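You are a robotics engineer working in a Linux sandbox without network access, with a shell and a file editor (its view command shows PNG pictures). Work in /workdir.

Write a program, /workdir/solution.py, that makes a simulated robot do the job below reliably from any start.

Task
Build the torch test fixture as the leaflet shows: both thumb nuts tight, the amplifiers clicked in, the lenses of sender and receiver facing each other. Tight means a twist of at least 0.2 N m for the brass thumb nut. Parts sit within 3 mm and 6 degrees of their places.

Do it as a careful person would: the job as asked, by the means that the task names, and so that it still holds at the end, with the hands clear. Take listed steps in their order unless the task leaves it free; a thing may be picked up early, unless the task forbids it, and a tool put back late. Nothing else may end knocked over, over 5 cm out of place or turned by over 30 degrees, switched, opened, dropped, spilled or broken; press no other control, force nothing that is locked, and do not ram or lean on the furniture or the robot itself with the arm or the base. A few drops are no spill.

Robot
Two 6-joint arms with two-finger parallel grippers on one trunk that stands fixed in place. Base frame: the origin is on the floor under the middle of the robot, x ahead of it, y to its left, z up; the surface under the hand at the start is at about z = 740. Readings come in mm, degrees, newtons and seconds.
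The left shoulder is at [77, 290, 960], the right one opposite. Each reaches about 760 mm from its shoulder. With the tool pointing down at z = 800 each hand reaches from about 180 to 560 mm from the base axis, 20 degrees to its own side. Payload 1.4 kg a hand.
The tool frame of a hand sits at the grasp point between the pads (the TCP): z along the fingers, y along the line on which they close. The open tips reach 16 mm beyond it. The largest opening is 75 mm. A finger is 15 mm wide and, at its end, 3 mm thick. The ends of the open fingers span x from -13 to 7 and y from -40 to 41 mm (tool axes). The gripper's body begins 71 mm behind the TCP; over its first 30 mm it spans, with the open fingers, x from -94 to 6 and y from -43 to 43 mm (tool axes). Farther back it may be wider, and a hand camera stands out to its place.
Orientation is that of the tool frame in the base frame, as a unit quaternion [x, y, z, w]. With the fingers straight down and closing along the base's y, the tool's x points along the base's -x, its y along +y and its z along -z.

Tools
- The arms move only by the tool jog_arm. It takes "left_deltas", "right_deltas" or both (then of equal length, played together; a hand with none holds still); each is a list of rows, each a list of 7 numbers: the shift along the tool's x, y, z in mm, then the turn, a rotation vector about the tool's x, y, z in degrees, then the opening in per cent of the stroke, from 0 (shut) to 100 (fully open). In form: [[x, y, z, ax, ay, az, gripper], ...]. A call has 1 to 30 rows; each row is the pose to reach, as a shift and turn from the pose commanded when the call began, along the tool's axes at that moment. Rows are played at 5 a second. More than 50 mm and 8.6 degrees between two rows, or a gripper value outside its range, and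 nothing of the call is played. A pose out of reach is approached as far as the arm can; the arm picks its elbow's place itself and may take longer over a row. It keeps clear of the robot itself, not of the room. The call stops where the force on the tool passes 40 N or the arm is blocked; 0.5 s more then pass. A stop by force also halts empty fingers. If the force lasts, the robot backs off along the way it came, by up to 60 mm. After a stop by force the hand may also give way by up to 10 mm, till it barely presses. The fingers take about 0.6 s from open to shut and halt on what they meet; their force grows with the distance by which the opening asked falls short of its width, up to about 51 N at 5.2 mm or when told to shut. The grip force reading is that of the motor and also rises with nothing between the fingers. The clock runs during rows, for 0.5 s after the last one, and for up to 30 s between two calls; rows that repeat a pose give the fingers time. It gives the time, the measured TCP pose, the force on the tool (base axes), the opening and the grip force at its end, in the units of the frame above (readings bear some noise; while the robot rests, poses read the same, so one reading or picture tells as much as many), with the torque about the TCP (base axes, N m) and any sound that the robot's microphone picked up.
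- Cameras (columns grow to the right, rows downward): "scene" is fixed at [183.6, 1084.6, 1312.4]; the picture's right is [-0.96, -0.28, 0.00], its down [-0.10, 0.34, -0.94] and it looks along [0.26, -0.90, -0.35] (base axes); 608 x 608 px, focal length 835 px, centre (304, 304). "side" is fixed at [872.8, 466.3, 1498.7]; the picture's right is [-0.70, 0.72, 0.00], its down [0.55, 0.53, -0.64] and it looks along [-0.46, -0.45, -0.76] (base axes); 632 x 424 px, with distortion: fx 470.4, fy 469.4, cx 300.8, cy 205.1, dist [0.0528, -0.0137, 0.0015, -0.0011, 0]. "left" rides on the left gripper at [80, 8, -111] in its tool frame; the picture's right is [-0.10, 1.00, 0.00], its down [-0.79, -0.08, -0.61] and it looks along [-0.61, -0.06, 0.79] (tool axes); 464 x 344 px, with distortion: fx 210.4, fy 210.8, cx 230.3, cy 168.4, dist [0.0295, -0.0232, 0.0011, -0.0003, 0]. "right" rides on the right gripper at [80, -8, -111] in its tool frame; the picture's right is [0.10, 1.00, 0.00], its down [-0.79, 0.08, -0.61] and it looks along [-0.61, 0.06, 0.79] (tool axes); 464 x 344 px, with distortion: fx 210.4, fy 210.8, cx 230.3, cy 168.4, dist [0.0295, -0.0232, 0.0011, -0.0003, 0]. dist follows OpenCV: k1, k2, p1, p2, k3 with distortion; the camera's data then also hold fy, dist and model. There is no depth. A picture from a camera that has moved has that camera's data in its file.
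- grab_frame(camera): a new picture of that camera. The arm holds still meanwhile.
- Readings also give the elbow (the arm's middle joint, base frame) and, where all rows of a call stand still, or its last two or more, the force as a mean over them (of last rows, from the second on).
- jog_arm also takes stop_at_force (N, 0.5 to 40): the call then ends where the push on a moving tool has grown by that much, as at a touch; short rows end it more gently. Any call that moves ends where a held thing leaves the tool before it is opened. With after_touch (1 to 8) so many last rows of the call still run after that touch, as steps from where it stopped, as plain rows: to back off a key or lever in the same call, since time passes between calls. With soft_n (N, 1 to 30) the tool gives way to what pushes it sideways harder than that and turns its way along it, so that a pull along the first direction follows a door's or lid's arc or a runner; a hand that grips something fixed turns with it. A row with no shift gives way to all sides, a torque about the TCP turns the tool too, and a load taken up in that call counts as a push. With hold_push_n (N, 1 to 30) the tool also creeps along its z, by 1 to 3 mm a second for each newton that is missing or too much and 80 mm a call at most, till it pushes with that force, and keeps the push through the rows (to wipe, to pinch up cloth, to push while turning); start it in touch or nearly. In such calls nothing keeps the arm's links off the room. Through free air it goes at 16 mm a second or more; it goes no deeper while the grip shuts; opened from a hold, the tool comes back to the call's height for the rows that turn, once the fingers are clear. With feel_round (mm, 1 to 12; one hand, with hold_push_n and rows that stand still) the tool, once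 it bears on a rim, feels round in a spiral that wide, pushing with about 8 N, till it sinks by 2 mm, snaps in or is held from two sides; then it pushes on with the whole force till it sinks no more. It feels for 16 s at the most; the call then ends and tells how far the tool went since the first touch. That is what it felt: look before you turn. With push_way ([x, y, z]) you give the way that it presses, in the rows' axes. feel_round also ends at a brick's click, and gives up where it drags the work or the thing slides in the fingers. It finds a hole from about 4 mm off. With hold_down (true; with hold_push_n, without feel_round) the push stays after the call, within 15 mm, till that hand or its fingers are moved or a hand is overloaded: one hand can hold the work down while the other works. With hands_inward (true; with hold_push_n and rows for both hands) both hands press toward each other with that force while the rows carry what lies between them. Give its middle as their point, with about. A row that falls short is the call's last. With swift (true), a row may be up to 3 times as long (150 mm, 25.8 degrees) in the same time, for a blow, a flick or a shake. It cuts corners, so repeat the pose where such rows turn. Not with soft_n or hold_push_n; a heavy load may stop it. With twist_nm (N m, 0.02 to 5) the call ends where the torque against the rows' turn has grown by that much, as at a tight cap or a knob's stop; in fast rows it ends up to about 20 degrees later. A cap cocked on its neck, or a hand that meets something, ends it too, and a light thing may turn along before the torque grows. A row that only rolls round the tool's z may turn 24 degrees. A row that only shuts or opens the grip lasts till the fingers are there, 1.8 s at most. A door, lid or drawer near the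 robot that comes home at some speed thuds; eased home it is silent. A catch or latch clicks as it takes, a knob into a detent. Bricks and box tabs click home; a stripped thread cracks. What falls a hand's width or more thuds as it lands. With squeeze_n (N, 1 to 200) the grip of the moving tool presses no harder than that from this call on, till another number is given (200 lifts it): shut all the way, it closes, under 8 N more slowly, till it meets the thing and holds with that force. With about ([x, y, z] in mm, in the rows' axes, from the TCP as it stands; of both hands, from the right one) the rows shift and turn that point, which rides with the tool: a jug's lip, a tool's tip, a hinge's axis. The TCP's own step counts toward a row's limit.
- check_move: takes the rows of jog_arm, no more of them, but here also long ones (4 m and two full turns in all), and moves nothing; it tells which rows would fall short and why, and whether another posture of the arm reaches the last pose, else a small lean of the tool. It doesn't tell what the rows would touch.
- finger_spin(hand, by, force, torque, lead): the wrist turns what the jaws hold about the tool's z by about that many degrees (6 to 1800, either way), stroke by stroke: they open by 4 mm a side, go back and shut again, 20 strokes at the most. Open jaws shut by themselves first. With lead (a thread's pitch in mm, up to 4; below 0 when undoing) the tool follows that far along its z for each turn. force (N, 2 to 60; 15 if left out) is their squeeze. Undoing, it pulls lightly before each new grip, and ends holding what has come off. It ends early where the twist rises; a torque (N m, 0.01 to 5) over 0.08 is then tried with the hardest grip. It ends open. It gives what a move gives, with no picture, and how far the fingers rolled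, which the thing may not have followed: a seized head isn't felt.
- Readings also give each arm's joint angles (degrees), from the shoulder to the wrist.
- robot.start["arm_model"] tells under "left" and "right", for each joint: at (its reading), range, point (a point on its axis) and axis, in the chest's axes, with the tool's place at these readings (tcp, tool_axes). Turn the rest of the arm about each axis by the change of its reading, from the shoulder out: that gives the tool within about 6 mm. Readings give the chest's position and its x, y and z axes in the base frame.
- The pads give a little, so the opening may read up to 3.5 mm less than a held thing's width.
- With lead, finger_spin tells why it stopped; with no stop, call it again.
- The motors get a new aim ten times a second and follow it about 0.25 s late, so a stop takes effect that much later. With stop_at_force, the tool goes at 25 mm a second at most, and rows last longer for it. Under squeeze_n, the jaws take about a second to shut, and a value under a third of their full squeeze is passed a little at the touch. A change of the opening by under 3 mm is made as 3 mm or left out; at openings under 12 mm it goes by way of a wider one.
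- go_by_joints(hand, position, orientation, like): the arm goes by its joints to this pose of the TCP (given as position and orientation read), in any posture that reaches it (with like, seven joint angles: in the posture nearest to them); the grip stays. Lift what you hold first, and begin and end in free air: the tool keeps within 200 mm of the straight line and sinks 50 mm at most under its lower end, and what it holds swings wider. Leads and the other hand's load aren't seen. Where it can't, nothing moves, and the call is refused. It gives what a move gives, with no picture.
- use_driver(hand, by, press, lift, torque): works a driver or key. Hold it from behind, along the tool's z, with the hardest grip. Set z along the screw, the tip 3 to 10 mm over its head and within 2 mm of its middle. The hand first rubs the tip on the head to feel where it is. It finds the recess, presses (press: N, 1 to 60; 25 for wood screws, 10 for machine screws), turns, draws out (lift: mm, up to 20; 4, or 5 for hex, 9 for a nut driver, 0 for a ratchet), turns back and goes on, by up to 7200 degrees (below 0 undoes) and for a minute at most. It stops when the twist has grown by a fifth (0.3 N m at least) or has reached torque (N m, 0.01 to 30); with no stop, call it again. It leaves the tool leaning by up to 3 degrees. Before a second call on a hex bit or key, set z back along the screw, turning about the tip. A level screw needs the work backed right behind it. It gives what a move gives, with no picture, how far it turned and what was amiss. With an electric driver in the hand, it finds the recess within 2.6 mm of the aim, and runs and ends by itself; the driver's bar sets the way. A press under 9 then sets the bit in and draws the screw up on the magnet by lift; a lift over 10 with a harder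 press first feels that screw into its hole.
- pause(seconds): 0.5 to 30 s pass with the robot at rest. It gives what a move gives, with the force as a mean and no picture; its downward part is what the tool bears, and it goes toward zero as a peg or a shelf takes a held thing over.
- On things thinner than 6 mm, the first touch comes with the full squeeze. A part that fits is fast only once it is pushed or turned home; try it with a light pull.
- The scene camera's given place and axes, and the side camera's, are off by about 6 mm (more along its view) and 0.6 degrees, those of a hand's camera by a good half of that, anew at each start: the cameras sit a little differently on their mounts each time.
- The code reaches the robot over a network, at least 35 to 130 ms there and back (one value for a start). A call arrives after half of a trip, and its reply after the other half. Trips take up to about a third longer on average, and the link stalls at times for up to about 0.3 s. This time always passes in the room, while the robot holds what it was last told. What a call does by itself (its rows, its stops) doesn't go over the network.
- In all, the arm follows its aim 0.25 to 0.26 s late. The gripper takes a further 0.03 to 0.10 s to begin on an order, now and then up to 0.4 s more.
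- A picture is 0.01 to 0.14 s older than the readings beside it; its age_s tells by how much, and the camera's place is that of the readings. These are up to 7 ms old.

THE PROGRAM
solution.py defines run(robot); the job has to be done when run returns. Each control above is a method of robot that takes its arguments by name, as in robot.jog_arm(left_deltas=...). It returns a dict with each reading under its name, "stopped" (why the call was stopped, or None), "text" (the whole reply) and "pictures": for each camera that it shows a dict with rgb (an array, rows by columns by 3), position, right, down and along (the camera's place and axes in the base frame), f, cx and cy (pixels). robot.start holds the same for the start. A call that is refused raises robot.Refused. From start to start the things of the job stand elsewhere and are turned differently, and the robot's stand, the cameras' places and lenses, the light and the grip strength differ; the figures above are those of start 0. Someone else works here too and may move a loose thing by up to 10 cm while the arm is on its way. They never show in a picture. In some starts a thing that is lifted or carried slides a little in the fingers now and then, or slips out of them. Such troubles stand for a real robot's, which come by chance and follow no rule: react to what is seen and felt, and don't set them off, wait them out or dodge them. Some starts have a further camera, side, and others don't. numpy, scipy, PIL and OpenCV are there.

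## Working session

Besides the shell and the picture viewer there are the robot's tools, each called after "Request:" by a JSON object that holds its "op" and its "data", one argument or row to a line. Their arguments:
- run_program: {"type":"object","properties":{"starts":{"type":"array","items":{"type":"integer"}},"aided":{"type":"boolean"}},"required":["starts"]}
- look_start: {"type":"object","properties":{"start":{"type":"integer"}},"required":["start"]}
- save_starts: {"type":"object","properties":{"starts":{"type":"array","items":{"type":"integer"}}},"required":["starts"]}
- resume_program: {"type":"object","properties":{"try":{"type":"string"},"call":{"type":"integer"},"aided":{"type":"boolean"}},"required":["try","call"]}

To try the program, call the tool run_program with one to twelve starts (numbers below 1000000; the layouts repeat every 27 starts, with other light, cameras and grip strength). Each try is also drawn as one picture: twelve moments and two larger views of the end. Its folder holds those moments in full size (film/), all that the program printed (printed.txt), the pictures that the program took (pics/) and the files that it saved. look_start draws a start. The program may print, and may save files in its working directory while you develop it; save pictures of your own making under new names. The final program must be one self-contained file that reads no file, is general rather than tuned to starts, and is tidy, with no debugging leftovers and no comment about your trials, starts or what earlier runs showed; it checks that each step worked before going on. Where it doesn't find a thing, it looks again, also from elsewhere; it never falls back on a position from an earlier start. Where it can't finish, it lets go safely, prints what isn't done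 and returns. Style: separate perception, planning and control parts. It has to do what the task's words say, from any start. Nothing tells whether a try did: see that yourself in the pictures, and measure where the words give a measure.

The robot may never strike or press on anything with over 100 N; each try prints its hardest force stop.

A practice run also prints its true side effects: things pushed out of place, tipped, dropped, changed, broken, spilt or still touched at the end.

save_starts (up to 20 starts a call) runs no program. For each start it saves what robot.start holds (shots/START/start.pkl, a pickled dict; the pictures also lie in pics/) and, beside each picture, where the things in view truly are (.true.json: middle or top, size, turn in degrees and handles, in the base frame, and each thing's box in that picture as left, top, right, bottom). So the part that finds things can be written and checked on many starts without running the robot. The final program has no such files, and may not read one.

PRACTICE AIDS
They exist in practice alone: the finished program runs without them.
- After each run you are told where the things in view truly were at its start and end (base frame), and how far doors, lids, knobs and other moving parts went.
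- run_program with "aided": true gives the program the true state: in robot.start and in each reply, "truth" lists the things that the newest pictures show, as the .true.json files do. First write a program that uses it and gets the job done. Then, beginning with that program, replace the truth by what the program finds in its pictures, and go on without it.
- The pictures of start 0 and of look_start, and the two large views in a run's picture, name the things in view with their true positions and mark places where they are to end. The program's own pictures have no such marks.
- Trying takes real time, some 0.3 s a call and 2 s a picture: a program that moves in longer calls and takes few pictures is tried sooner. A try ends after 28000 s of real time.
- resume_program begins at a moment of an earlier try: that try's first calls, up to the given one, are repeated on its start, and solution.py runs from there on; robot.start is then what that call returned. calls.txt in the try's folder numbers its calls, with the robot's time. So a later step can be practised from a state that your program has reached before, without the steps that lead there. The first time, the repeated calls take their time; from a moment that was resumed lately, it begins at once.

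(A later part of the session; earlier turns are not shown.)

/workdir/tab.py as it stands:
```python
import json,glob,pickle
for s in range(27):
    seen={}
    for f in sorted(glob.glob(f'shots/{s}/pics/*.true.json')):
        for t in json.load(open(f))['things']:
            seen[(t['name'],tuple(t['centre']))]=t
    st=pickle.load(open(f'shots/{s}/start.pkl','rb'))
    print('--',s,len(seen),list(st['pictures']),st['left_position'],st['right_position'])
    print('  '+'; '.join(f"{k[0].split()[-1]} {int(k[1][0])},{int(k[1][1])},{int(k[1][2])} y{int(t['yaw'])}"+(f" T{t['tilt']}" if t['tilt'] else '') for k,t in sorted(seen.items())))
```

```bash
cd /workdir && cat dev/h0.py dev/e6.py dev/mock.py dev/p1.py dev/mk.sh dev/lg.sh dev/load.py
```

```text
import pickle,time
np.set_printoptions(precision=2,suppress=True,linewidth=200)
LOG=open('log.txt','w',buffering=1)
def log(*a): print(*a,file=LOG)
KINDS={k.name:k for k in STOCK}
def truth_parts(W,robot):
    for t in robot.start['truth']:
        k=KINDS[t['name']]; c=np.array(t['centre'])-W.fixture[:3,3]
        R=np.eye(3) if k is PLATE else about(2,t['yaw']-90*(k is AMPLIFIER))@about(1,t['tilt'])
        p=Part(k,pose(c,R),doubt_of(2,3)); p.t=t; W.bench.parts.append(p)
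def setup(robot):
    W=Workplace(robot); pl=[t for t in robot.start['truth'] if t['name']=='nest plate'][0]['centre']
    log('fixture',W.fixture[:2,3],pl); F=W.fixture; W.fixture=pose((pl[0]+150,pl[1],0)); truth_parts(W,robot); W.fixture=F
    W.bench.obstacles+=[solid(False,(140+115*.5+8,0,740+115*.87),(4,200,115),'room',about(1,30))]
    V=W.survey(); log('survey',[(v.camera[0],v.located) for v in V],'t',W.arms[1].reply['time_s'])
    for a in W.arms: log(a.hand,'mount',(a.calibration.camera_in_tool-a.calibration.first_mount)[:3,3],'kin',a.calibration.values[24:27],'off',a.calibration.values[:6])
    return W,V
def refit(W,p,views,doubt):
    f=align(views,p.kind.shape,p.pose,doubt,W.bench.shape(p)); return f
def pick(W,p,goal):
    cost,(arm,tool,width,moves)=plan_pick(W.arms,W.bench,p,goal); log('plan',p.kind.name,p.position,round(cost,2),arm.hand,len(moves),'tilt',angle_between(tool[:3,2],-EZ))
    W.park(W.other(arm)); G=inverse(p.pose)@tool
    qf=arm.posture_for(tool,start=arm.calibration.rough_joints(tool)); arm.grip=min(width+FINGER_ROOM,75)
    W.travel(arm,arm.posture_for(shifted(tool,HOVER*EZ),free=LIGHT_JOINTS,weights=(1,1,1,.1,.1,.1),start=qf))
    v=W.eyes.look(arm.hand); f=refit(W,p,[v],doubt_of((2,2,.2),(.3,.3,3 if not p.kind.is_round else .01))); log(' hover fit',twist_between(p.pose,f.pose),round(f.share,2),v.located); p.pose=f.pose
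    tool=p.pose@G; arm.glide([arm.posture_for(tool,free=LIGHT_JOINTS,weights=(1,1,1,.3,.3,.3))],8); log(' at grasp',arm.error(tool))
    if np.abs(arm.error(tool)[:3]).max()>1.5: arm.glide([arm.posture_for(tool,free=LIGHT_JOINTS,weights=(1,1,1,.3,.3,.3))],8); log(' at grasp',arm.error(tool))
    t0=arm.tool; arm.set_grip(0); log(' closed',arm.opening,width,arm.reply[arm.hand+'_finger_force'],twist_between(t0,arm.tool))
    g=inverse(arm.tool)@p.pose; c=(g@G@pose((-1,0,0)))[:3,3]; g=shifted(g,(0,-c[1],0)); arm.held,arm.in_hand=p,g
    arm.glide([arm.posture_for(shifted(arm.tool,25*EZ),free=LIGHT_JOINTS,weights=(1,1,1,.1,.1,.1))],10)
    inhand(W,arm); return arm,moves
def inhand(W,arm,cams=None,sd=1.):
    p=arm.held; V=[W.eyes.look(c) for c in cams or [arm.hand]]; own=V[0]
    T=own.pose@inverse(arm.calibration.camera_in_tool); own.doubt=doubt_of(.02,.01)
    f=align(V,p.kind.shape,T@arm.in_hand,doubt_of((sd,.5,sd),(.7,3*sd,.7),T[:3,:3]),W.bench.shape(p)); g=inverse(T)@f.pose
    log(' in hand',twist_between(arm.in_hand,g),round(f.share,2),own.located,'sd',np.sqrt(np.diag(np.linalg.inv(f.information+np.eye(6)*.01)))[:3]); arm.in_hand=g; p.pose=arm.tool@g
    return V
def place_tool(W,arm,goal):
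    k=arm.held.kind; P=GraspPlanner([arm],k,W.bench.shape(arm.held),inverse(arm.in_hand)[None],np.array([arm.opening-4]),np.zeros(1)); s=P.spot(goal); t=s.tool(0,0); P.check(s)
    return s.tool(0,0) if np.isfinite(s.costs.min()) else t
def push_aim(arm,q,force,point):
    J=arm.calibration.jacobian(q,apply(arm.calibration.tool(q,0),point)); return np.degrees(J[:3].T)@np.array(force)/1000/STIFFNESS
def sounds(arm):
    return {k:v for k,v in arm.reply.items() if not k.startswith(('left_','right_','chest','left j','right j')) and k not in('text','pictures','time_s','stopped','truth')}
def lift(arm,h,free=LIGHT_JOINTS): arm.glide([arm.line(h*EZ,np.zeros(3),99,free)[-1]],10)
def insert(W,arm,seat,goal):
    p=arm.held; tool=place_tool(W,arm,goal); home=tool@arm.in_hand; top=shifted(tool,seat.travel*EZ); log(' place tilt',angle_between(tool[:3,2],-EZ))
    qf=arm.posture_for(top,start=arm.calibration.rough_joints(top)); W.travel(arm,arm.posture_for(shifted(top,9*EZ),free=LIGHT_JOINTS,weights=(1,1,1,.1,.1,.1),start=qf))
    inhand(W,arm,[arm.hand,'scene'],1.5)
    mouth=apply(inverse(home),home[:3,3]+p.kind.bottom*EZ); point=apply(arm.in_hand,mouth); M0=apply(home,mouth)
    def state(): return apply(arm.tool,point)-M0-seat.travel*EZ
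    top=shifted(home@inverse(arm.in_hand),seat.travel*EZ)
    if np.abs(arm.error(top,point)[3:]).max()>2: arm.glide([arm.posture_for(shifted(top,7*EZ),point)],8)
    for i,off in enumerate([(0,0)]+[1.8*np.array([np.cos(a),np.sin(a)]) for a in np.radians([0,180,60,240,120,300])]+[3.3*np.array([np.cos(a),np.sin(a)]) for a in np.radians(range(0,360,45))]):
        t=shifted(top,(*off,0)); slope=arm.calibration.jacobian(arm.q,apply(arm.tool,point))[:3,1]; slope/=slope[2]
        arm.glide([arm.posture_for(shifted(t,4*slope),point,LIGHT_JOINTS,(1,1,1,.15,.15,.5))],5)
        arm.trim(shifted(t,state()[2]*slope),point,.6,2); s0=state()
        arm.glide([arm.posture_for(shifted(t,-2*EZ),point,SHOULDER,(0,0,1,0,0,0))],2); s1=state()
        arm.work_down(np.tile(arm.q,(12,1)),2.5,point,np.linspace(1.5,3.5,12)); s2=state()
        log(f'  try {i} pred {(s0-slope*s0[2])[:2]} down {s1} worked {s2} rot {arm.error(top,point)[3:]}',sounds(arm))
        if s2[2]<-(2.5 if seat.travel>8 else 1.8) or (seat.kind is NUT): break
        arm.glide([arm.posture_for(shifted(arm.tool,4*EZ),point,SHOULDER,(0,0,1,0,0,0))],5)
    for k in range(4 if seat.kind is not NUT else 1):
        s=state(); left=seat.travel+s[2]
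        way=arm.line(-max(left,.5)*EZ,point,2.5) if seat.kind is not NUT else arm.q[None]; way=np.r_[way,np.tile(way[-1],(5,1))]
        arm.work_down(way,3+k,point,1.8); log('  lower',state(),'left',round(seat.travel+state()[2],2),sounds(arm))
        if s[2]-state()[2]<.5: break
    if seat.kind is AMPLIFIER:
        for F in (6,10,15,20,26,32):
            arm.work_down(np.tile(arm.q,(6,1)),F,point,1.); log('  push',F,state(),sounds(arm),arm.reply[arm.hand+'_contact_force'])
    arm.relax(); return home
def release(W,arm,home=None):
    p=arm.held; arm.set_grip(min(arm.opening+FINGER_ROOM+1.5,75)); arm.held=None
    if home is not None: p.pose=home
    lift(arm,HOVER); V=[W.eyes.look(c) for c in (arm.hand,'scene')]
    f=refit(W,p,V,doubt_of(2,2)); log(' released',twist_between(p.pose,f.pose),round(f.share,2),'truth',TRUTH(W,p,f.pose)); p.pose=f.pose
def TRUTH(W,p,X):
    T=[t for t in W.robot.last_truth if t['name']==p.kind.name]
    if not T: return None
    t=min(T,key=lambda t:np.linalg.norm(np.array(t['centre'])-W.F-X[:3,3])); return np.array(t['centre'])-W.F,t['yaw'],t['tilt']
def spin(W,arm,p,seat):
    arm.set_grip(40); arm.held=None; c=np.array(seat.centre,float)
    for stroke in range(26):
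        if stroke==0 or stroke%6==0:
            lift(arm,HOVER); V=[W.eyes.look(x) for x in (arm.hand,'scene')]; p.pose=pose(p.position); f=refit(W,p,V,doubt_of((1,1,3),2)); p.pose=pose((*c[:2],max(c[2],f.pose[2,3]))); log(' nut at',f.pose[:3,3]-c,round(f.share,2),TRUTH(W,p,f.pose))
            P=GraspPlanner([arm],NUT,W.bench.shape(p),NUT.grasps,NUT.widths-2,NUT.penalties); s=P.spot(p.pose); P.check(s); C=s.costs[0]; best=(0,)
            for g in range(C.shape[1]):
                for a in range(24):
                    n=0
                    while n<14 and np.isfinite(C[(a-n)%24,g]): n+=1
                    if n>1:
                        sc=n-np.mean(C[(a-np.arange(n))%24,g])*2
                        if sc>best[0]: best=(sc,g,a,n)
            _,g,a,n=best; yaws=np.linspace(a*15,(a-n+1)*15,(n-1)*3+1); log('  range',(n-1)*15,'tilt',angle_between(NUT.grasps[g][:3,2],-EZ))
            def way(): 
                T=p.pose@pose(rotation=about(2,yaws))@NUT.grasps[g]; return T,np.array([arm.calibration.joints(t,0) for t in T])
            T,Q=way(); W.travel(arm,arm.posture_for(shifted(T[0],20*EZ),free=LIGHT_JOINTS,weights=(1,1,1,.1,.1,.1),start=Q[0])); arm.glide([arm.posture_for(T[0],free=LIGHT_JOINTS)],8)
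        T,Q=way(); e0=arm.error(T[0]); arm.set_grip(0,squeeze_n=20); t0=arm.tool; st=''
        try:
            A=arm.leading(Q[1:])+np.array([arm.bearing(q,1.5,np.zeros(3)) for q in Q[1:]]); arm.play(np.r_[A,A[-1:]],twist_nm=.4)
        except Stopped as e: st=str(e)
        tw=twist_between(t0,arm.tool); e1=arm.error(T[-1]); mom=arm.reply[arm.hand+'_moment']; op=arm.opening
        W.eyes.look('scene'); log(f'  stroke {stroke} e0 {e0[:3]} turned {tw[3:]} e1 {e1} op {op} mom {mom}',TRUTH(W,p,p.pose),st,sounds(arm))
        if st: arm.aim=arm.q.copy()
        arm.set_grip(38); tr=TRUTH(W,p,p.pose)
        if tr: p.pose=pose((*c[:2],max(c[2],tr[0][2])))
        T,Q=way(); k=np.argmin(np.abs(Q-arm.q).max(1)); B=Q[:k+1][::-1]; A=arm.leading(B); arm.play(np.r_[A,A[-1:],B[-1:]])
        if st and stroke>0 and tr and tr[0][2]<c[2]+1.5: break
    arm.set_grip(38,squeeze_n=200); lift(arm,HOVER)
class Spy:
    def __init__(s,r): s.r=r; s.last_truth=r.start['truth']; s.start=r.start; s.Refused=r.Refused
    def __getattr__(s,n):
        def f(**k):
            r=getattr(s.r,n)(**k)
            if r.get('truth'): s.last_truth=r['truth']
            return r
        return f
def run(robot):
    import traceback
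    try: run1(Spy(robot))
    except Exception: log(traceback.format_exc()[-700:])
def run1(robot):
    W,V=setup(robot); W.robot=robot; pl=[t for t in robot.start['truth'] if t['name']=='nest plate'][0]['centre']; W.F=np.array([pl[0]+150,pl[1],0]); done={}
    for p in W.bench.parts:
        if p.t['tilt']>5:
            near=sorted([v for v in V if v.shows(v.project(p.position))],key=lambda v:np.linalg.norm(v.eye-p.position))[:5]
            H=[pose(p.position,about(2,p.t['yaw']-90*(p.kind is AMPLIFIER)+a)@about(1,sg*p.t['tilt'])) for a in (0,90) for sg in (1,-1)]
            f=max([align(near,p.kind.shape,h,doubt_of(1.5,6),W.bench.shape(p)) for h in H],key=lambda f:f.share); p.pose=f.pose; log('tilted',p.kind.name,p.t['tilt'],round(f.share,2))
    for seat in leaflet_steps():
        goal=seat.pose
        if seat.host in done: goal=shifted(goal,(apply(done[seat.host].pose,apply(inverse(done[seat.host].home),np.array(seat.centre)))-seat.centre)*(1,1,0))
        for attempt in range(4):
          try:
            C=[(plan_pick(W.arms,W.bench,p,goal)[0],i) for i,p in enumerate(W.bench.parts) if p.kind is seat.kind and not p.seat]
            if not C or not np.isfinite(min(C)[0]): log('NO PLAN',seat.name); break
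            p=W.bench.parts[min(C)[1]]; arm,moves=pick(W,p,goal)
            if len(moves)>1:
                tool=place_tool(W,arm,moves[0][2].pose); qf=arm.posture_for(tool,start=arm.calibration.rough_joints(tool))
                W.travel(arm,arm.posture_for(shifted(tool,15*EZ),free=LIGHT_JOINTS,weights=(1,1,1,.1,.1,.1),start=qf)); arm.glide([arm.posture_for(shifted(tool,-2*EZ),free=LIGHT_JOINTS,weights=(1,1,1,.2,.2,.2))],5); log(' staged',arm.error(tool)); release(W,arm,tool@arm.in_hand); continue
            home=insert(W,arm,seat,goal)
            if seat.kind is NUT: spin(W,arm,p,seat)
            else: release(W,arm,home)
            p.seat=seat; p.home=home; done[seat]=p; log('== done',seat.name,'t',arm.reply['time_s']); break
          except Stopped as e:
            log('STOPPED',e); arm=[a for a in W.arms if a.aim is None][0]; arm.aim=arm.q.copy(); arm.set_grip(70); arm.held=None; lift(arm,40); break
    for a in W.arms: W.park(a)
"""Kinematic stand-in for the robot: runs solution.py in /tmp/mock to catch crashes. usage: mock.py start"""
import sys,os,runpy,time,traceback
sys.path.insert(0,'/workdir/dev')
from p1 import *
import built
class Refused(Exception): pass
class Mock:
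    Refused=Refused
    def __init__(m,s):
        m.st=start(s); _,m.B,m.F=fake(s); m.B.obstacles=m.B.obstacles[:1]; m.t=0; m.calls=0; m.rng=np.random.default_rng(0)
        m.q={h:read_joints(h,m.st) for h in HANDS}; m.aim={h:m.q[h].copy() for h in HANDS}; m.op={h:75. for h in HANDS}; m.held={h:None for h in HANDS}
        m.mount={h:inverse(shifted(tool_at(m.q[h]),foot(h)))@View(m.st['pictures'][h]).given for h in HANDS}
        m.start=dict(m.st,truth=[p.t for p in m.B.parts])
    def tool(m,h): return inverse(m.F)@shifted(tool_at(m.q[h]+[.5,-.7,.6,1,-1,.5]),foot(h))
    def reply(m):
        r=dict(time_s=m.t,stopped=None,text='',pictures={}); m.calls+=1
        for h in HANDS:
            q=m.q[h]; P,_,T=chain(q); s=-HANDS[h]
            r.update({h+'_position':(T[:3,3]+foot(h)).tolist(),h+'_orientation':Rotation.from_matrix(T[:3,:3]).as_quat().tolist(),h+'_elbow':(P[2]+foot(h)).tolist(),h+'_opening':m.op[h],h+'_finger_force':50.*bool(m.held[h]),h+'_contact_force':[0,0,0],h+'_moment':[0,0,0],h+'_joint angles':[s*q[0],q[1],0,q[2],q[3],90+s*q[4],s*q[5]]})
        return r
    def step(m,h,aim,grip):
        d=drag(m.q[h]); m.aim[h]=aim; e=aim-m.q[h]; m.q[h]=m.q[h]+np.sign(e)*np.maximum(np.abs(e)-d,0)*[1,1,1,.45,.45,.45]; T=m.tool(h)
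        if m.held[h] and grip>m.op[h]+1:
            p=m.held[h][0]; m.held[h]=None; R=p.pose[:3,:3]; k=np.argmax(np.abs(R[2])); p.pose=pose(p.position,swing(R[:,k]*np.sign(R[2,k]),EZ)@R)
        if not m.held[h]:
            if grip<m.op[h]-3:
                for p in m.B.parts:
                    y=np.linspace(-m.op[h]/2,m.op[h]/2,151); inside=np.any([p.shape.distance(apply(T,np.c_[0*y+x,y,0*y+z]))<0 for x in (-4,2) for z in (4,13)],0)
                    if inside.any():
                        w=np.ptp(y[inside]) if inside.mean()<.98 else 30
                        if grip<w: m.held[h]=(p,shifted(inverse(T)@p.pose,(0,-(y[inside].max()+y[inside].min())/2,0))); grip=w
                        break
            m.op[h]=grip
        if m.held[h]: m.held[h][0].pose=T@m.held[h][1]
    def jog_arm(m,**k):
        for h in HANDS:
            if h+'_deltas' in k:
                R=np.array(k[h+'_deltas']); T0=tool_at(m.aim[h]); D=pose(R[:,:3],turn(R[:,3:6])); P=np.r_[[pose()],D]; S=twist_between(P[:-1],P[1:]); f=3 if k.get('swift') else 1
                if len(R)>30 or np.linalg.norm(S[:,:3],axis=1).max()>50*f or np.linalg.norm(S[:,3:],axis=1).max()>8.6*f: raise Refused('row')
                for d,g in list(zip(D,R[:,6]))+[(D[-1],R[-1,6])]*2: m.step(h,joints_for(T0@d),g*.75)
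        m.t+=len(R)*.2+.6; return m.reply()
    def pause(m,seconds): m.t+=seconds; return m.reply()
    def go_by_joints(m,hand,position,orientation,like=None):
        m.step(hand,joints_for(pose(position-foot(hand),Rotation.from_quat(orientation).as_matrix())),m.op[hand]); m.t+=3; return m.reply()
    def grab_frame(m,camera):
        p=dict(m.st['pictures'][camera]); v=View(p)
        if camera in HANDS:
            G=shifted(tool_at(m.q[camera]),foot(camera))@m.mount[camera]; p.update(position=G[:3,3],right=G[:3,0],down=G[:3,1],along=G[:3,2]); v.pose=m.tool(camera)@m.mount[camera]
        else: v.pose=inverse(m.F)@v.given
        S=m.B.shape(); px=np.mgrid[:v.height,:v.width][::-1].reshape(2,-1).T.astype(float); rays=v.rays(px)
        i=np.concatenate([S.cast(v.eye,r)[1] for r in np.array_split(rays,8)]); C=np.array(list(COLOURS.values()),float); C[0]=90
        im=np.where(i[:,None]>=0,C[S.material[i]],150).reshape(v.height,v.width,3)
        for h in HANDS:
            c=apply(m.tool(h),gripper_balls(h,m.op[h]))
            for k in range(3):
                for sel in ((PIECES==k)&(gripper_balls(h,0)[:,2]>-25),(PIECES==k)&(gripper_balls(h,0)[:,2]<-15)):
                    if sel.any(): a=silhouette(v,c[sel],RADII[sel],0)[...,None]/255; im=im*(1-a)+30*a
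        p['rgb']=np.clip(cv2.GaussianBlur(im,(0,0),.7)+m.rng.normal(size=im.shape)*2,0,255).astype(np.uint8); m.calls+=1
        return dict(pictures={camera:p})
if __name__=='__main__':
    os.makedirs('/tmp/mock',exist_ok=True); os.chdir('/tmp/mock'); m=Mock(int(sys.argv[1])); t=time.time()
    try: runpy.run_path('/workdir/solution.py')['run'](m)
    except Exception: print(traceback.format_exc()[-900:])
    print('mock time',round(m.t),'calls',m.calls,'wall',round(time.time()-t))
from load import *
import glob,time,types
KINDS={k.name:k for k in STOCK}
def truth(s):
    seen={}
    for f in sorted(glob.glob(f'/workdir/shots/{s}/pics/*.true.json')):
        for t in json.load(open(f))['things']: seen[(t['name'],tuple(t['centre']))]=t
    return list(seen.values())
def fake(s):
    T=truth(s); pl=[t for t in T if t['name']=='nest plate'][0]['centre']; F=pose((pl[0]+150,pl[1],0))
    rb=types.SimpleNamespace(start=start(s)); arms=[Arm(rb,h,F) for h in HANDS]; B=Bench(); rng=np.random.default_rng(s)
    for t in T:
        k=KINDS[t['name']]; c=np.array(t['centre'])-F[:3,3]
        if k is PLATE: R=np.eye(3)
        elif k is AMPLIFIER: R=about(2,t['yaw']-90)@about(1,t['tilt']*rng.choice([-1,1]))
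        elif k in(SENDER,RECEIVER) and 80<t['tilt']<100: R=about(2,t['yaw'])@(about(0,90*rng.choice([-1,1])) if t['foot_top_z'][1]-t['foot_top_z'][0]<28 else about(1,-90))
        else: R=about(2,t['yaw'])@about(1,t['tilt'])
        p=Part(k,pose(c,R),doubt_of(1,1)); low=p.shape.lowest()
        if low<740: p.pose=shifted(p.pose,(0,0,740-low))
        p.t=t; B.parts.append(p)
    B.obstacles=[box(65-F[0,3],-F[1,3],200,880,700,855,'room'),solid(False,(150+115*.5+8,0,740+115*.87),(4,165,115),'room',about(1,30))]
    return arms,B,F
GO=[(BUFFER,(x,y,772),0) for x,y in SHORT_STUDS+LONG_STUDS]+[(PLATE,(15,40,786),0)]+[(NUT,(x,y,799),0) for x,y in LONG_STUDS]+[(AMPLIFIER,(x,y,775.5),0) for x,y in SLOTS]+[(NEST,(15,12,793),0),(HOLDER,(15,68,814),0),(GAUGE,(15,68,836),0)]+[(POST,(x,y,795),0) for x,y in SOCKETS]+[(SENDER,(*SOCKETS[0],828),0),(RECEIVER,(*SOCKETS[1],828),180)]
def work(s):
    arms,B,F=fake(s); o=f'{s:2d} {F[0,3]:.0f},{F[1,3]:4.0f} '; t0=time.time()
    for k,c,yaw in GO:
        g=pose(c,about(2,yaw)); R=[(plan_pick(arms,B,p,g),p) for p in B.parts if p.kind is k and not p.seat]
        if not R: o+=' ?'; continue
        (cost,pl),p=min(R,key=lambda r:r[0][0])
        if pl is None: o+=f" [{k.name.split()[-1][:4]} FAIL T{p.t['tilt']} {p.position[:2].round()}]"
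        else:
            h,gr,sp=pl[3][-1]; tl=angle_between(sp.tool(h,gr)[:3,2],-EZ); o+=f" {k.name.split()[-1][:2]}{len(pl[3]) if len(pl[3])>1 else ''}{'w' if k is PLATE and pl[2]<40 else ''}:{tl:.0f}"
        p.pose=g; p.seat=1
    return o+f' t={time.time()-t0:.0f}'
if __name__=='__main__':
    import multiprocessing as mp,sys
    print('\n'.join(mp.Pool(2).map(work,[int(a) for a in sys.argv[1:]] or range(27))))
#!/bin/bash
# mk.sh file... : solution.py = src + extra dev files
cd /workdir; for f in src/*.py "$@"; do cat $f; echo; echo; done | sed -e :a -e '/^\n*$/{$d;N;ba' -e '}' > solution.py; python3 -m py_compile solution.py && wc -l solution.py
#!/bin/bash
sed 's/np.True_/1/g; s/np.False_/0/g; s/np.float64//g; s/array//g; s/  */ /g; s/\[ /[/g; s/ \]/]/g; s/ {}//; s/999999*[0-9]//g; s/000000*[0-9]//g' "$@"
import glob,sys,types
src=''.join(open(f).read()+'\n\n' for f in sorted(glob.glob('/workdir/src/*.py')))
open('/workdir/dev/built.py','w').write(src)
sys.path.insert(0,'/workdir/dev')
from built import *
from geo import pics,sheet,start,pickle,json
def overlay(v,E,s=3,col=(255,0,255),im=None):
    if im is None: im=cv2.resize(v.raw,None,fx=s,fy=s,interpolation=cv2.INTER_CUBIC)
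    P=E.points if hasattr(E,'points') else E
    for u in v.project(P): cv2.circle(im,tuple(np.round(((u+.5)*s-.5)*16).astype(int).tolist()),12,col,-1,cv2.LINE_AA,4)
    return im
```

View /workdir/start0/pics/000_side.png

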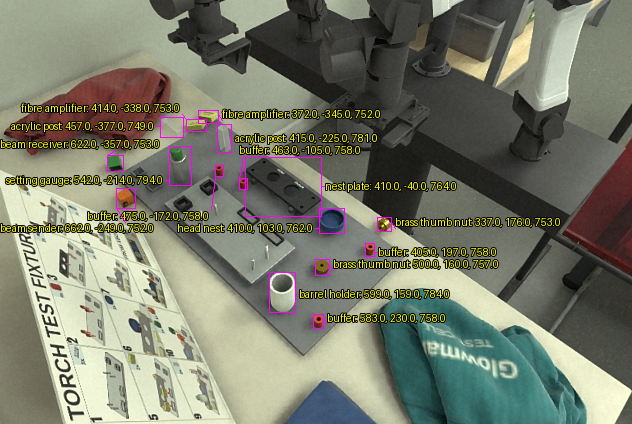

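```bash
cd /workdir && ls runs runs/016* | head -60; cat dev/sv.py dev/t1.py dev/e7.py dev/geo.py; python3 tab.py | head -40
```

```text
runs:
003_start12
004_start6
005_start6
006_start3
006_start4
006_start5
007_start5
008_start1
008_start11
008_start12
008_start19
008_start6
008_start7
009_start3
009_start5
010_start3
010_start5
011_start5
012_start3
012_start5
013_start3
014_start10
014_start5
015_start10
015_start5
016_start11
016_start3
017_start27
017_start29
017_start31
017_start32
017_start35
017_start36
017_start37
017_start40
017_start41
017_start42

runs/016_start11:
calls.txt
film
film.png
log.txt
pics
printed.txt
solution.py

runs/016_start3:
calls.txt
film
film.png
log.txt
pics
printed.txt
solution.py
from p1 import *
from dv import crop,show
import os
SETS=lambda: sorted(glob.glob('/workdir/runs/*/survey.pkl'))
def load_survey(f):
    D=pickle.load(open(f,'rb')); V=[]
    for d in D['views']:
        v=View.__new__(View); v.__dict__.update(d); v.raw=cv2.imdecode(d['png'],1); v.free=cv2.imdecode(d['free'],0); v.set_balance(d['balance']); V.append(v)
    D['V']=V; D['start']=int(f.split('start')[1].split('/')[0]); T=truth(D['start']%27); pl=[t for t in T if t['name']=='nest plate'][0]['centre']; F=np.array([pl[0]+150,pl[1],0])
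    D['T']=[dict(t,c=np.array(t['centre'])-F) for t in T]; D['F']=F; return D
def ortho(v,z,x=(-350,450),y=(-900,600),s=3,image=None):
    X,Y=np.meshgrid(np.arange(x[1],x[0],-s),np.arange(y[1],y[0],-s),indexing='ij'); P=np.stack([X,Y,0*X+z],-1); u=v.project(P)
    return v.sample(u,image), v.shows(u)&(v.depth(P)>30)
from sv import *
import multiprocessing as mp,sys
def work(f):
    D=load_survey(f); V=D['V']; B=Bench(); o=[]; t0=time.time()
    if D['start']==36: return ''
    B.obstacles=[find_leaflet(V)]+find_cloths(V)
    for k in STOCK:
        T=[t for t in D['T'] if t['name']==k.name]; s=k.name.split()[-1][:4]+':'
        for i in range(STOCK[k]+1):
            R=Finder(V,B.shape(),k).search(BENCH_AREA)
            if not R: s+=' -'; continue
            r=R[0]; b,fit,lead=r.belief,r.fit,r.lead; c=apply(fit.pose,(3*('beam' in k.name),0,0))
            t=min(T,key=lambda t:np.linalg.norm(t['c']-c)); e=np.linalg.norm(t['c']-c); tl=angle_between(fit.pose[:3,2],EZ); dt=abs(tl-t['tilt'])
            if k in(BUFFER,POST): dt=min(dt,abs(180-tl-t['tilt']))
            if i<STOCK[k]:
                if b>.7: B.parts.append(Part(k,fit.pose))
                s+=f' {b:.2f}'+(f'/{lead:.0f}' if lead<20 else '')+(f'[BAD e{e:.0f} t{tl:.0f}/{t["tilt"]} n{len(r.views)}]' if e>3 or dt>8 else '')
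            else: s+=f' ({b:.2f})'
        o.append(s)
    return f"{D['start']} t{time.time()-t0:.0f} "+' | '.join(o)
if __name__=='__main__':
    S=[f for f in SETS() if len(sys.argv)<2 or f.split('start')[1].split('/')[0] in sys.argv[1:]]
    print('\n'.join(mp.Pool(2).map(work,S)))
def dump(V,name,**extra):
    L=[dict(png=cv2.imencode('.png',v.raw)[1],free=cv2.imencode('.png',v.free)[1],**{k:getattr(v,k) for k in('focal','middle','lens','pose','given','doubt','camera','located','balance','height','width')}) for v in V]
    pickle.dump(dict(views=L,**extra),open(name,'wb'))
def run(robot):
    W=Workplace(robot); g=Arm.glide
    def glide(s,c,*a,**k):
        q0=s.q.copy(); g(s,c,*a,**k); log('glide',s.hand,c[-1]-q0,'err',s.q-c[-1],twist_between(tool_at(c[-1]),tool_at(s.q))[:3],s.reply['time_s'])
    Arm.glide=glide
    V=W.survey(); unknown=W.bench.shape()+box(0,0,700,1100,740,845,"room")+box(270,0,300,600,740,1000,"room")
    W.park(W.arms[1],unknown); V+=[W.eyes.look(c) for c in W.eyes.fixed]; log([(v.camera,v.located) for v in V]); log(W.arms[1].reply['text'])
    dump(V,'survey.pkl',fixture=W.fixture,stands=[a.calibration.stand for a in W.arms],cal=[(a.calibration.values,a.calibration.camera_in_tool,a.calibration.first_mount,a.calibration.first_stand) for a in W.arms])
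import numpy as np, cv2, pickle, json
np.set_printoptions(precision=1,suppress=True,linewidth=200)
def Rcam(p): return np.stack([p['right'],p['down'],p['along']],1).astype(float)
def Kd(p): return np.array([[p['f'],0,p['cx']],[0,p.get('fy',p['f']),p['cy']],[0,0,1.]]),np.array(p.get('dist',np.zeros(5)),float)
def ray(p,uv):
    K,d=Kd(p); n=cv2.undistortPoints(np.array(uv,float).reshape(-1,1,2),K,d).reshape(-1,2)
    return np.c_[n,np.ones(len(n))]@Rcam(p).T
def hit(p,uv,z):
    r=ray(p,uv); o=np.array(p['position']); return o+r*((z-o[2])/r[:,2])[:,None]
def proj(p,X):
    K,d=Kd(p); c=(np.array(X,float).reshape(-1,3)-p['position'])@Rcam(p)
    return cv2.projectPoints(c,np.zeros(3),np.zeros(3),K,d)[0].reshape(-1,2)
def start(s): return pickle.load(open(f'/workdir/shots/{s}/start.pkl','rb'))
def pics(run,cam=None):
    L=pickle.load(open(f'/workdir/runs/{run}/log.pkl','rb')); out=[]; last=None
    for n,k,r in L:
        if 'left_position' in r: last=r
        for c,p in r.get('pictures',{}).items():
            if cam is None or c in cam: out.append(dict(p,cam=c,read=last,truth=r.get('truth')))
    return out
def sheet(ims,cols,fn,scale=1,crop=None):
    ims=[i['rgb'] if isinstance(i,dict) else i for i in ims]
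    if crop: ims=[i[crop[1]:crop[3],crop[0]:crop[2]] for i in ims]
    if scale!=1: ims=[cv2.resize(i,None,fx=scale,fy=scale,interpolation=cv2.INTER_CUBIC if scale>1 else cv2.INTER_AREA) for i in ims]
    h=max(i.shape[0] for i in ims); w=max(i.shape[1] for i in ims); rows=-(-len(ims)//cols)
    W=np.zeros((rows*h,cols*w,3),np.uint8)
    for k,i in enumerate(ims):
        i=np.ascontiguousarray(i if i.ndim==3 else np.dstack([i]*3)).astype(np.uint8).copy(); cv2.putText(i,str(k),(2,12),0,0.45,(255,0,255),1)
        W[k//cols*h:k//cols*h+i.shape[0],k%cols*w:k%cols*w+i.shape[1]]=i
    cv2.imwrite('/workdir/v/'+fn+'.png',W[...,::-1])
-- 0 16 ['scene', 'right', 'left', 'side'] [308.8, 129.8, 965.0] [369.7, -224.9, 965.7]
  post 415,-225,781 y-173; post 457,-377,749 y99 T90; holder 599,159,784 y-32; receiver 622,-357,753 y152 T67; sender 662,-249,752 y175 T90; nut 337,176,753 y-92 T90; nut 500,160,757 y118; buffer 405,197,758 y-108; buffer 463,-105,758 y111; buffer 475,-172,758 y-26; buffer 583,230,758 y-21; amplifier 372,-345,752 y-71 T94; amplifier 414,-338,753 y130 T80; nest 410,103,762 y-90; plate 410,-40,764 y-90; gauge 542,-214,794 y-109
-- 1 16 ['scene', 'right', 'left', 'side'] [276.9, 442.4, 963.8] [303.0, -133.7, 965.2]
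  post 683,-294,749 y87 T90; post 689,-323,749 y97 T90; holder 601,184,784 y-107; receiver 345,-67,757 y46 T17; sender 355,-377,757 y42 T27; nut 468,159,757 y-164; nut 649,33,750 y105 T7; buffer 347,180,750 y179; buffer 535,123,758 y-2; buffer 544,213,750 y93; buffer 593,100,758 y-122; amplifier 345,-295,752 y172 T88; amplifier 554,-342,755 y-101 T90; nest 410,53,762 y-90; plate 410,-90,764 y-90; gauge 470,-361,794 y-13
-- 2 16 ['scene', 'right', 'left', 'side'] [266.1, 71.4, 964.8] [309.7, -244.0, 1015.6]
  post 289,-319,781 y-111; post 376,-184,781 y91; holder 618,167,761 y-90 T90; receiver 435,-393,758 y13 T20; sender 418,-277,761 y96; nut 400,210,753 y11 T90; nut 561,-135,753 y83 T90; buffer 245,6,750 y-133; buffer 252,-79,750 y-70; buffer 371,-120,758 y108; buffer 448,93,758 y-89; amplifier 247,-276,751 y98 T73; amplifier 558,-264,751 y-76 T72; nest 354,50,762 y-93; plate 310,-90,764 y-90; gauge 338,-282,794 y2
-- 3 16 ['scene', 'right', 'left', 'side'] [323.8, 89.4, 965.6] [285.6, -169.6, 1025.6]
  post 427,-282,781 y28; post 576,-328,781 y140; holder 575,224,784 y92; receiver 533,-262,761 y0; sender 387,-326,761 y-3; nut 404,98,757 y-169; nut 502,242,757 y-121; buffer 298,167,750 y-47; buffer 394,215,758 y89; buffer 433,143,758 y-59; buffer 603,-27,750 y107; amplifier 304,-272,754 y-163 T95; amplifier 487,-306,755 y156 T90; nest 312,102,762 y28; plate 360,-40,764 y-90; gauge 325,-179,794 y-21
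-- 4 16 ['scene', 'right', 'left', 'side'] [297.8, 262.8, 1006.0] [266.5, -46.1, 965.9]
  post 289,-102,781 y161; post 389,-161,781 y11; holder 458,399,784 y114; receiver 559,-114,753 y140; sender 451,-155,761 y-85; nut 304,327,757 y122; nut 554,181,749 y-164; buffer 241,82,747 y86 T90; buffer 365,360,758 y-117; buffer 520,422,747 y-18 T90; buffer 563,298,747 y92 T90; amplifier 247,-45,752 y132 T81; amplifier 374,58,755 y110 T90; nest 346,260,762 y-76; plate 310,110,764 y-90; gauge 304,-171,794 y-77
-- 5 16 ['scene', 'right', 'left', 'side'] [329.3, 221.2, 965.3] [263.6, -57.7, 1013.4]
  post 374,-189,781 y66; post 485,-185,781 y57; holder 412,246,784 y-69; receiver 395,-274,761 y-10; sender 219,-119,761 y110; nut 499,-18,750 y-7 T7; nut 532,288,749 y-134 T180; buffer 214,239,758 y-99; buffer 310,183,758 y-102; buffer 313,143,758 y-109; buffer 348,222,758 y-124; amplifier 319,-115,755 y124 T90; amplifier 322,41,755 y-88 T90; nest 224,155,762 y146; plate 260,10,764 y-90; gauge 227,-240,794 y-35
-- 6 16 ['scene', 'right', 'left', 'side'] [272.0, 286.1, 965.2] [269.3, 29.3, 965.8]
  post 342,-64,781 y-143; post 547,158,749 y126 T90; holder 285,251,784 y145; receiver 323,35,761 y34; sender 189,-123,756 y-80 T90; nut 403,416,753 y-4 T90; nut 489,313,757 y18; buffer 193,351,747 y90 T90; buffer 196,197,750 y-128; buffer 411,271,758 y139; buffer 462,394,758 y115; amplifier 372,-145,755 y-135 T90; amplifier 421,-110,755 y-97 T90; nest 212,272,762 y109; plate 260,110,764 y-90; gauge 536,-6,756 y90 T90
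-- 7 16 ['scene', 'right', 'left', 'side'] [262.7, 66.3, 968.4] [321.4, -232.4, 1028.5]
  post 310,-394,773 y-106; post 339,-356,781 y-74; holder 498,121,784 y29; receiver 619,-308,752 y8 T90; sender 509,-290,761 y28; nut 301,-46,750 y-168 T7; nut 415,199,757 y-17; buffer 314,172,758 y-63; buffer 416,-138,758 y132; buffer 439,112,758 y-55; buffer 604,189,750 y124; amplifier 301,-301,753 y64 T76; amplifier 391,-392,752 y157 T76; nest 321,58,762 y44; plate 360,-90,764 y-90; gauge 652,-148,777 y-115 T60
-- 8 16 ['scene', 'right', 'left', 'side'] [331.7, 215.1, 965.2] [254.2, -90.7, 1009.2]
  post 357,-168,781 y40; post 640,-76,749 y96 T90; holder 577,277,784 y-44; receiver 481,-191,761 y-151; sender 348,-305,752 y102 T90; nut 392,221,757 y126; nut 424,46,757 y-147; buffer 422,92,758 y81; buffer 424,261,758 y-177; buffer 502,223,758 y85; buffer 503,310,750 y-15; amplifier 298,150,752 y-68 T104; amplifier 420,-279,755 y166 T90; nest 360,153,762 y-90; plate 360,10,764 y-90; gauge 654,-361,757 y-94 T90
-- 9 16 ['scene', 'right', 'left', 'side'] [320.1, 234.8, 965.2] [300.4, -392.8, 962.6]
  post 411,-8,781 y179; post 532,-103,781 y-1; holder 522,335,784 y-72; receiver 613,-117,753 y-166; sender 371,-113,761 y-46; nut 394,221,757 y-25; nut 627,114,749 y106 T180; buffer 294,244,747 y91 T90; buffer 299,327,750 y20; buffer 428,41,758 y109; buffer 578,251,758 y142; amplifier 294,33,751 y-75 T103; amplifier 295,128,751 y79 T70; nest 521,251,762 y-69; plate 360,60,764 y-90; gauge 426,-199,794 y50
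-- 10 16 ['scene', 'right', 'left', 'side'] [248.1, 479.0, 1012.2] [317.3, -91.9, 965.8]
  post 365,-283,781 y117; post 428,-317,781 y81; holder 443,234,784 y-115; receiver 384,-234,761 y-167; sender 568,-217,761 y17; nut 552,130,757 y53; nut 653,246,749 y111; buffer 342,80,747 y-99 T90; buffer 390,176,758 y57; buffer 499,245,758 y-125; buffer 610,128,758 y11; amplifier 375,-343,752 y-144 T79; amplifier 464,-222,755 y65 T90; nest 431,111,762 y154; plate 410,-40,764 y-90; gauge 547,-325,794 y-10
-- 11 16 ['scene', 'right', 'left', 'side'] [328.8, 221.3, 965.0] [320.4, -92.1, 966.1]
  post 247,-157,773 y-4; post 386,-168,781 y-124; holder 503,327,784 y96; receiver 243,-8,757 y147 T27; sender 562,-136,753 y-103 T67; nut 246,272,749 y-58; nut 466,267,757 y116; buffer 356,292,758 y25; buffer 370,143,758 y14; buffer 418,336,758 y-122; buffer 530,234,758 y-143; amplifier 320,-247,752 y131 T82; amplifier 524,-218,755 y62 T90; nest 249,-77,758 y-169 T27; plate 310,60,764 y-90; gauge 436,-135,794 y129
-- 12 16 ['scene', 'right', 'left', 'side'] [320.2, 230.9, 964.2] [268.8, -53.0, 965.7]
  post 487,-109,781 y-37; post 653,131,773 y180; holder 723,240,761 y92 T90; receiver 534,-247,757 y126 T18; sender 341,-170,756 y130 T24; nut 351,353,750 y-134 T7; nut 612,358,752 y166 T51; buffer 348,-2,750 y0; buffer 348,194,750 y114; buffer 407,313,758 y151; buffer 476,264,758 y158; amplifier 468,22,755 y91 T90; amplifier 489,-196,755 y92 T90; nest 410,203,762 y-90; plate 410,60,764 y-90; gauge 375,-87,794 y-105
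-- 13 16 ['scene', 'right', 'left', 'side'] [292.0, 157.7, 999.8] [255.7, -89.1, 1003.6]
  post 463,-208,781 y-44; post 612,-368,749 y88 T90; holder 639,240,784 y31; receiver 369,-170,761 y35; sender 590,-208,761 y-89; nut 470,34,757 y-114; nut 476,223,757 y18; buffer 392,262,747 y-5 T90; buffer 426,261,750 y93; buffer 440,143,758 y-130; buffer 648,47,750 y152; amplifier 344,-273,752 y-45 T98; amplifier 453,-327,755 y38 T90; nest 402,90,762 y100; plate 410,-40,764 y-90; gauge 405,-243,794 y-169
-- 14 16 ['scene', 'right', 'left', 'side'] [286.3, 275.3, 964.9] [309.5, -365.7, 961.2]
  post 400,-222,749 y64 T90; post 517,-113,781 y-118; holder 656,327,761 y-84 T90; receiver 294,101,757 y-137 T22; sender 419,19,761 y167; nut 296,360,749 y-19; nut 453,345,757 y56; buffer 302,270,750 y5; buffer 374,243,758 y-141; buffer 394,373,758 y-67; buffer 430,291,758 y96; amplifier 322,-35,755 y78 T90; amplifier 444,-68,755 y-38 T90; nest 522,330,762 y-53; plate 360,110,764 y-90; gauge 376,-152,794 y77
-- 15 16 ['scene', 'right', 'left', 'side'] [322.5, 233.2, 1014.8] [266.1, -51.5, 965.4]
  post 296,-227,773 y-34; post 422,-181,781 y173; holder 663,223,761 y95 T90; receiver 449,-254,761 y127; sender 516,-300,752 y-102 T90; nut 448,273,757 y141; nut 487,224,757 y-25; buffer 299,171,750 y-37; buffer 406,278,758 y-87; buffer 419,181,758 y-18; buffer 550,231,758 y-173; amplifier 336,-198,755 y-76 T90; amplifier 387,-103,755 y-163 T90; nest 365,198,762 y83; plate 360,10,764 y-90; gauge 376,-348,756 y3 T90
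-- 16 16 ['scene', 'right', 'left', 'side'] [299.5, 151.8, 1011.0] [266.8, -461.3, 962.6]
  post 415,-215,781 y58; post 435,-169,781 y57; holder 632,147,784 y11; receiver 473,-142,761 y-178; sender 465,-315,761 y164; nut 471,62,757 y-71; nut 543,175,757 y20; buffer 350,44,750 y-80; buffer 472,2,758 y9; buffer 472,124,758 y149; buffer 518,276,750 y115; amplifier 351,-91,752 y-102 T108; amplifier 396,-266,755 y-4 T90; nest 410,103,762 y-90; plate 410,-40,764 y-90; gauge 521,-318,794 y19
-- 17 16 ['scene', 'right', 'left', 'side'] [287.2, 171.2, 1019.0] [315.1, -108.3, 965.6]
  post 431,-216,781 y-45; post 568,-280,781 y83; holder 439,183,784 y16; receiver 325,-127,752 y-162 T90; sender 343,-297,752 y41 T90; nut 555,126,757 y-136; nut 662,132,753 y-106 T90; buffer 350,246,750 y-3; buffer 405,259,750 y-115; buffer 463,34,758 y180; buffer 487,270,747 y-7 T90; amplifier 566,-339,753 y-153 T76; amplifier 653,61,752 y148 T97; nest 439,120,762 y-90; plate 410,-40,764 y-90; gauge 480,-251,794 y-52
-- 18 16 ['scene', 'right', 'left', 'side'] [278.6, 283.7, 996.7] [309.6, -370.4, 964.9]
  post 396,-59,781 y89; post 445,-88,781 y43; holder 618,378,784 y162; receiver 367,-147,761 y-68; sender 469,140,761 y170; nut 449,384,757 y20; nut 589,294,757 y-178; buffer 342,191,750 y-158; buffer 369,421,747 y-6 T90; buffer 407,361,758 y83; buffer 521,318,758 y-144; amplifier 501,-141,755 y-173 T90; amplifier 515,-93,755 y46 T90; nest 517,391,762 y57; plate 410,110,764 y-90; gauge 534,-246,760 y-178 T86
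-- 19 16 ['scene', 'right', 'left', 'side'] [310.3, 117.1, 967.2] [256.2, -468.6, 1012.8]
  post 498,-435,752 y9 T85; post 653,-289,773 y-17; holder 629,187,784 y-21; receiver 578,-253,761 y100; sender 481,-301,761 y129; nut 434,171,757 y-65; nut 600,82,757 y-1; buffer 415,118,758 y0; buffer 433,73,758 y-175; buffer 474,211,750 y-172; buffer 492,67,758 y-84; amplifier 374,-280,755 y5 T90; amplifier 657,-200,751 y73 T109; nest 347,103,758 y117 T23; plate 410,-90,764 y-90; gauge 375,-211,794 y103
```

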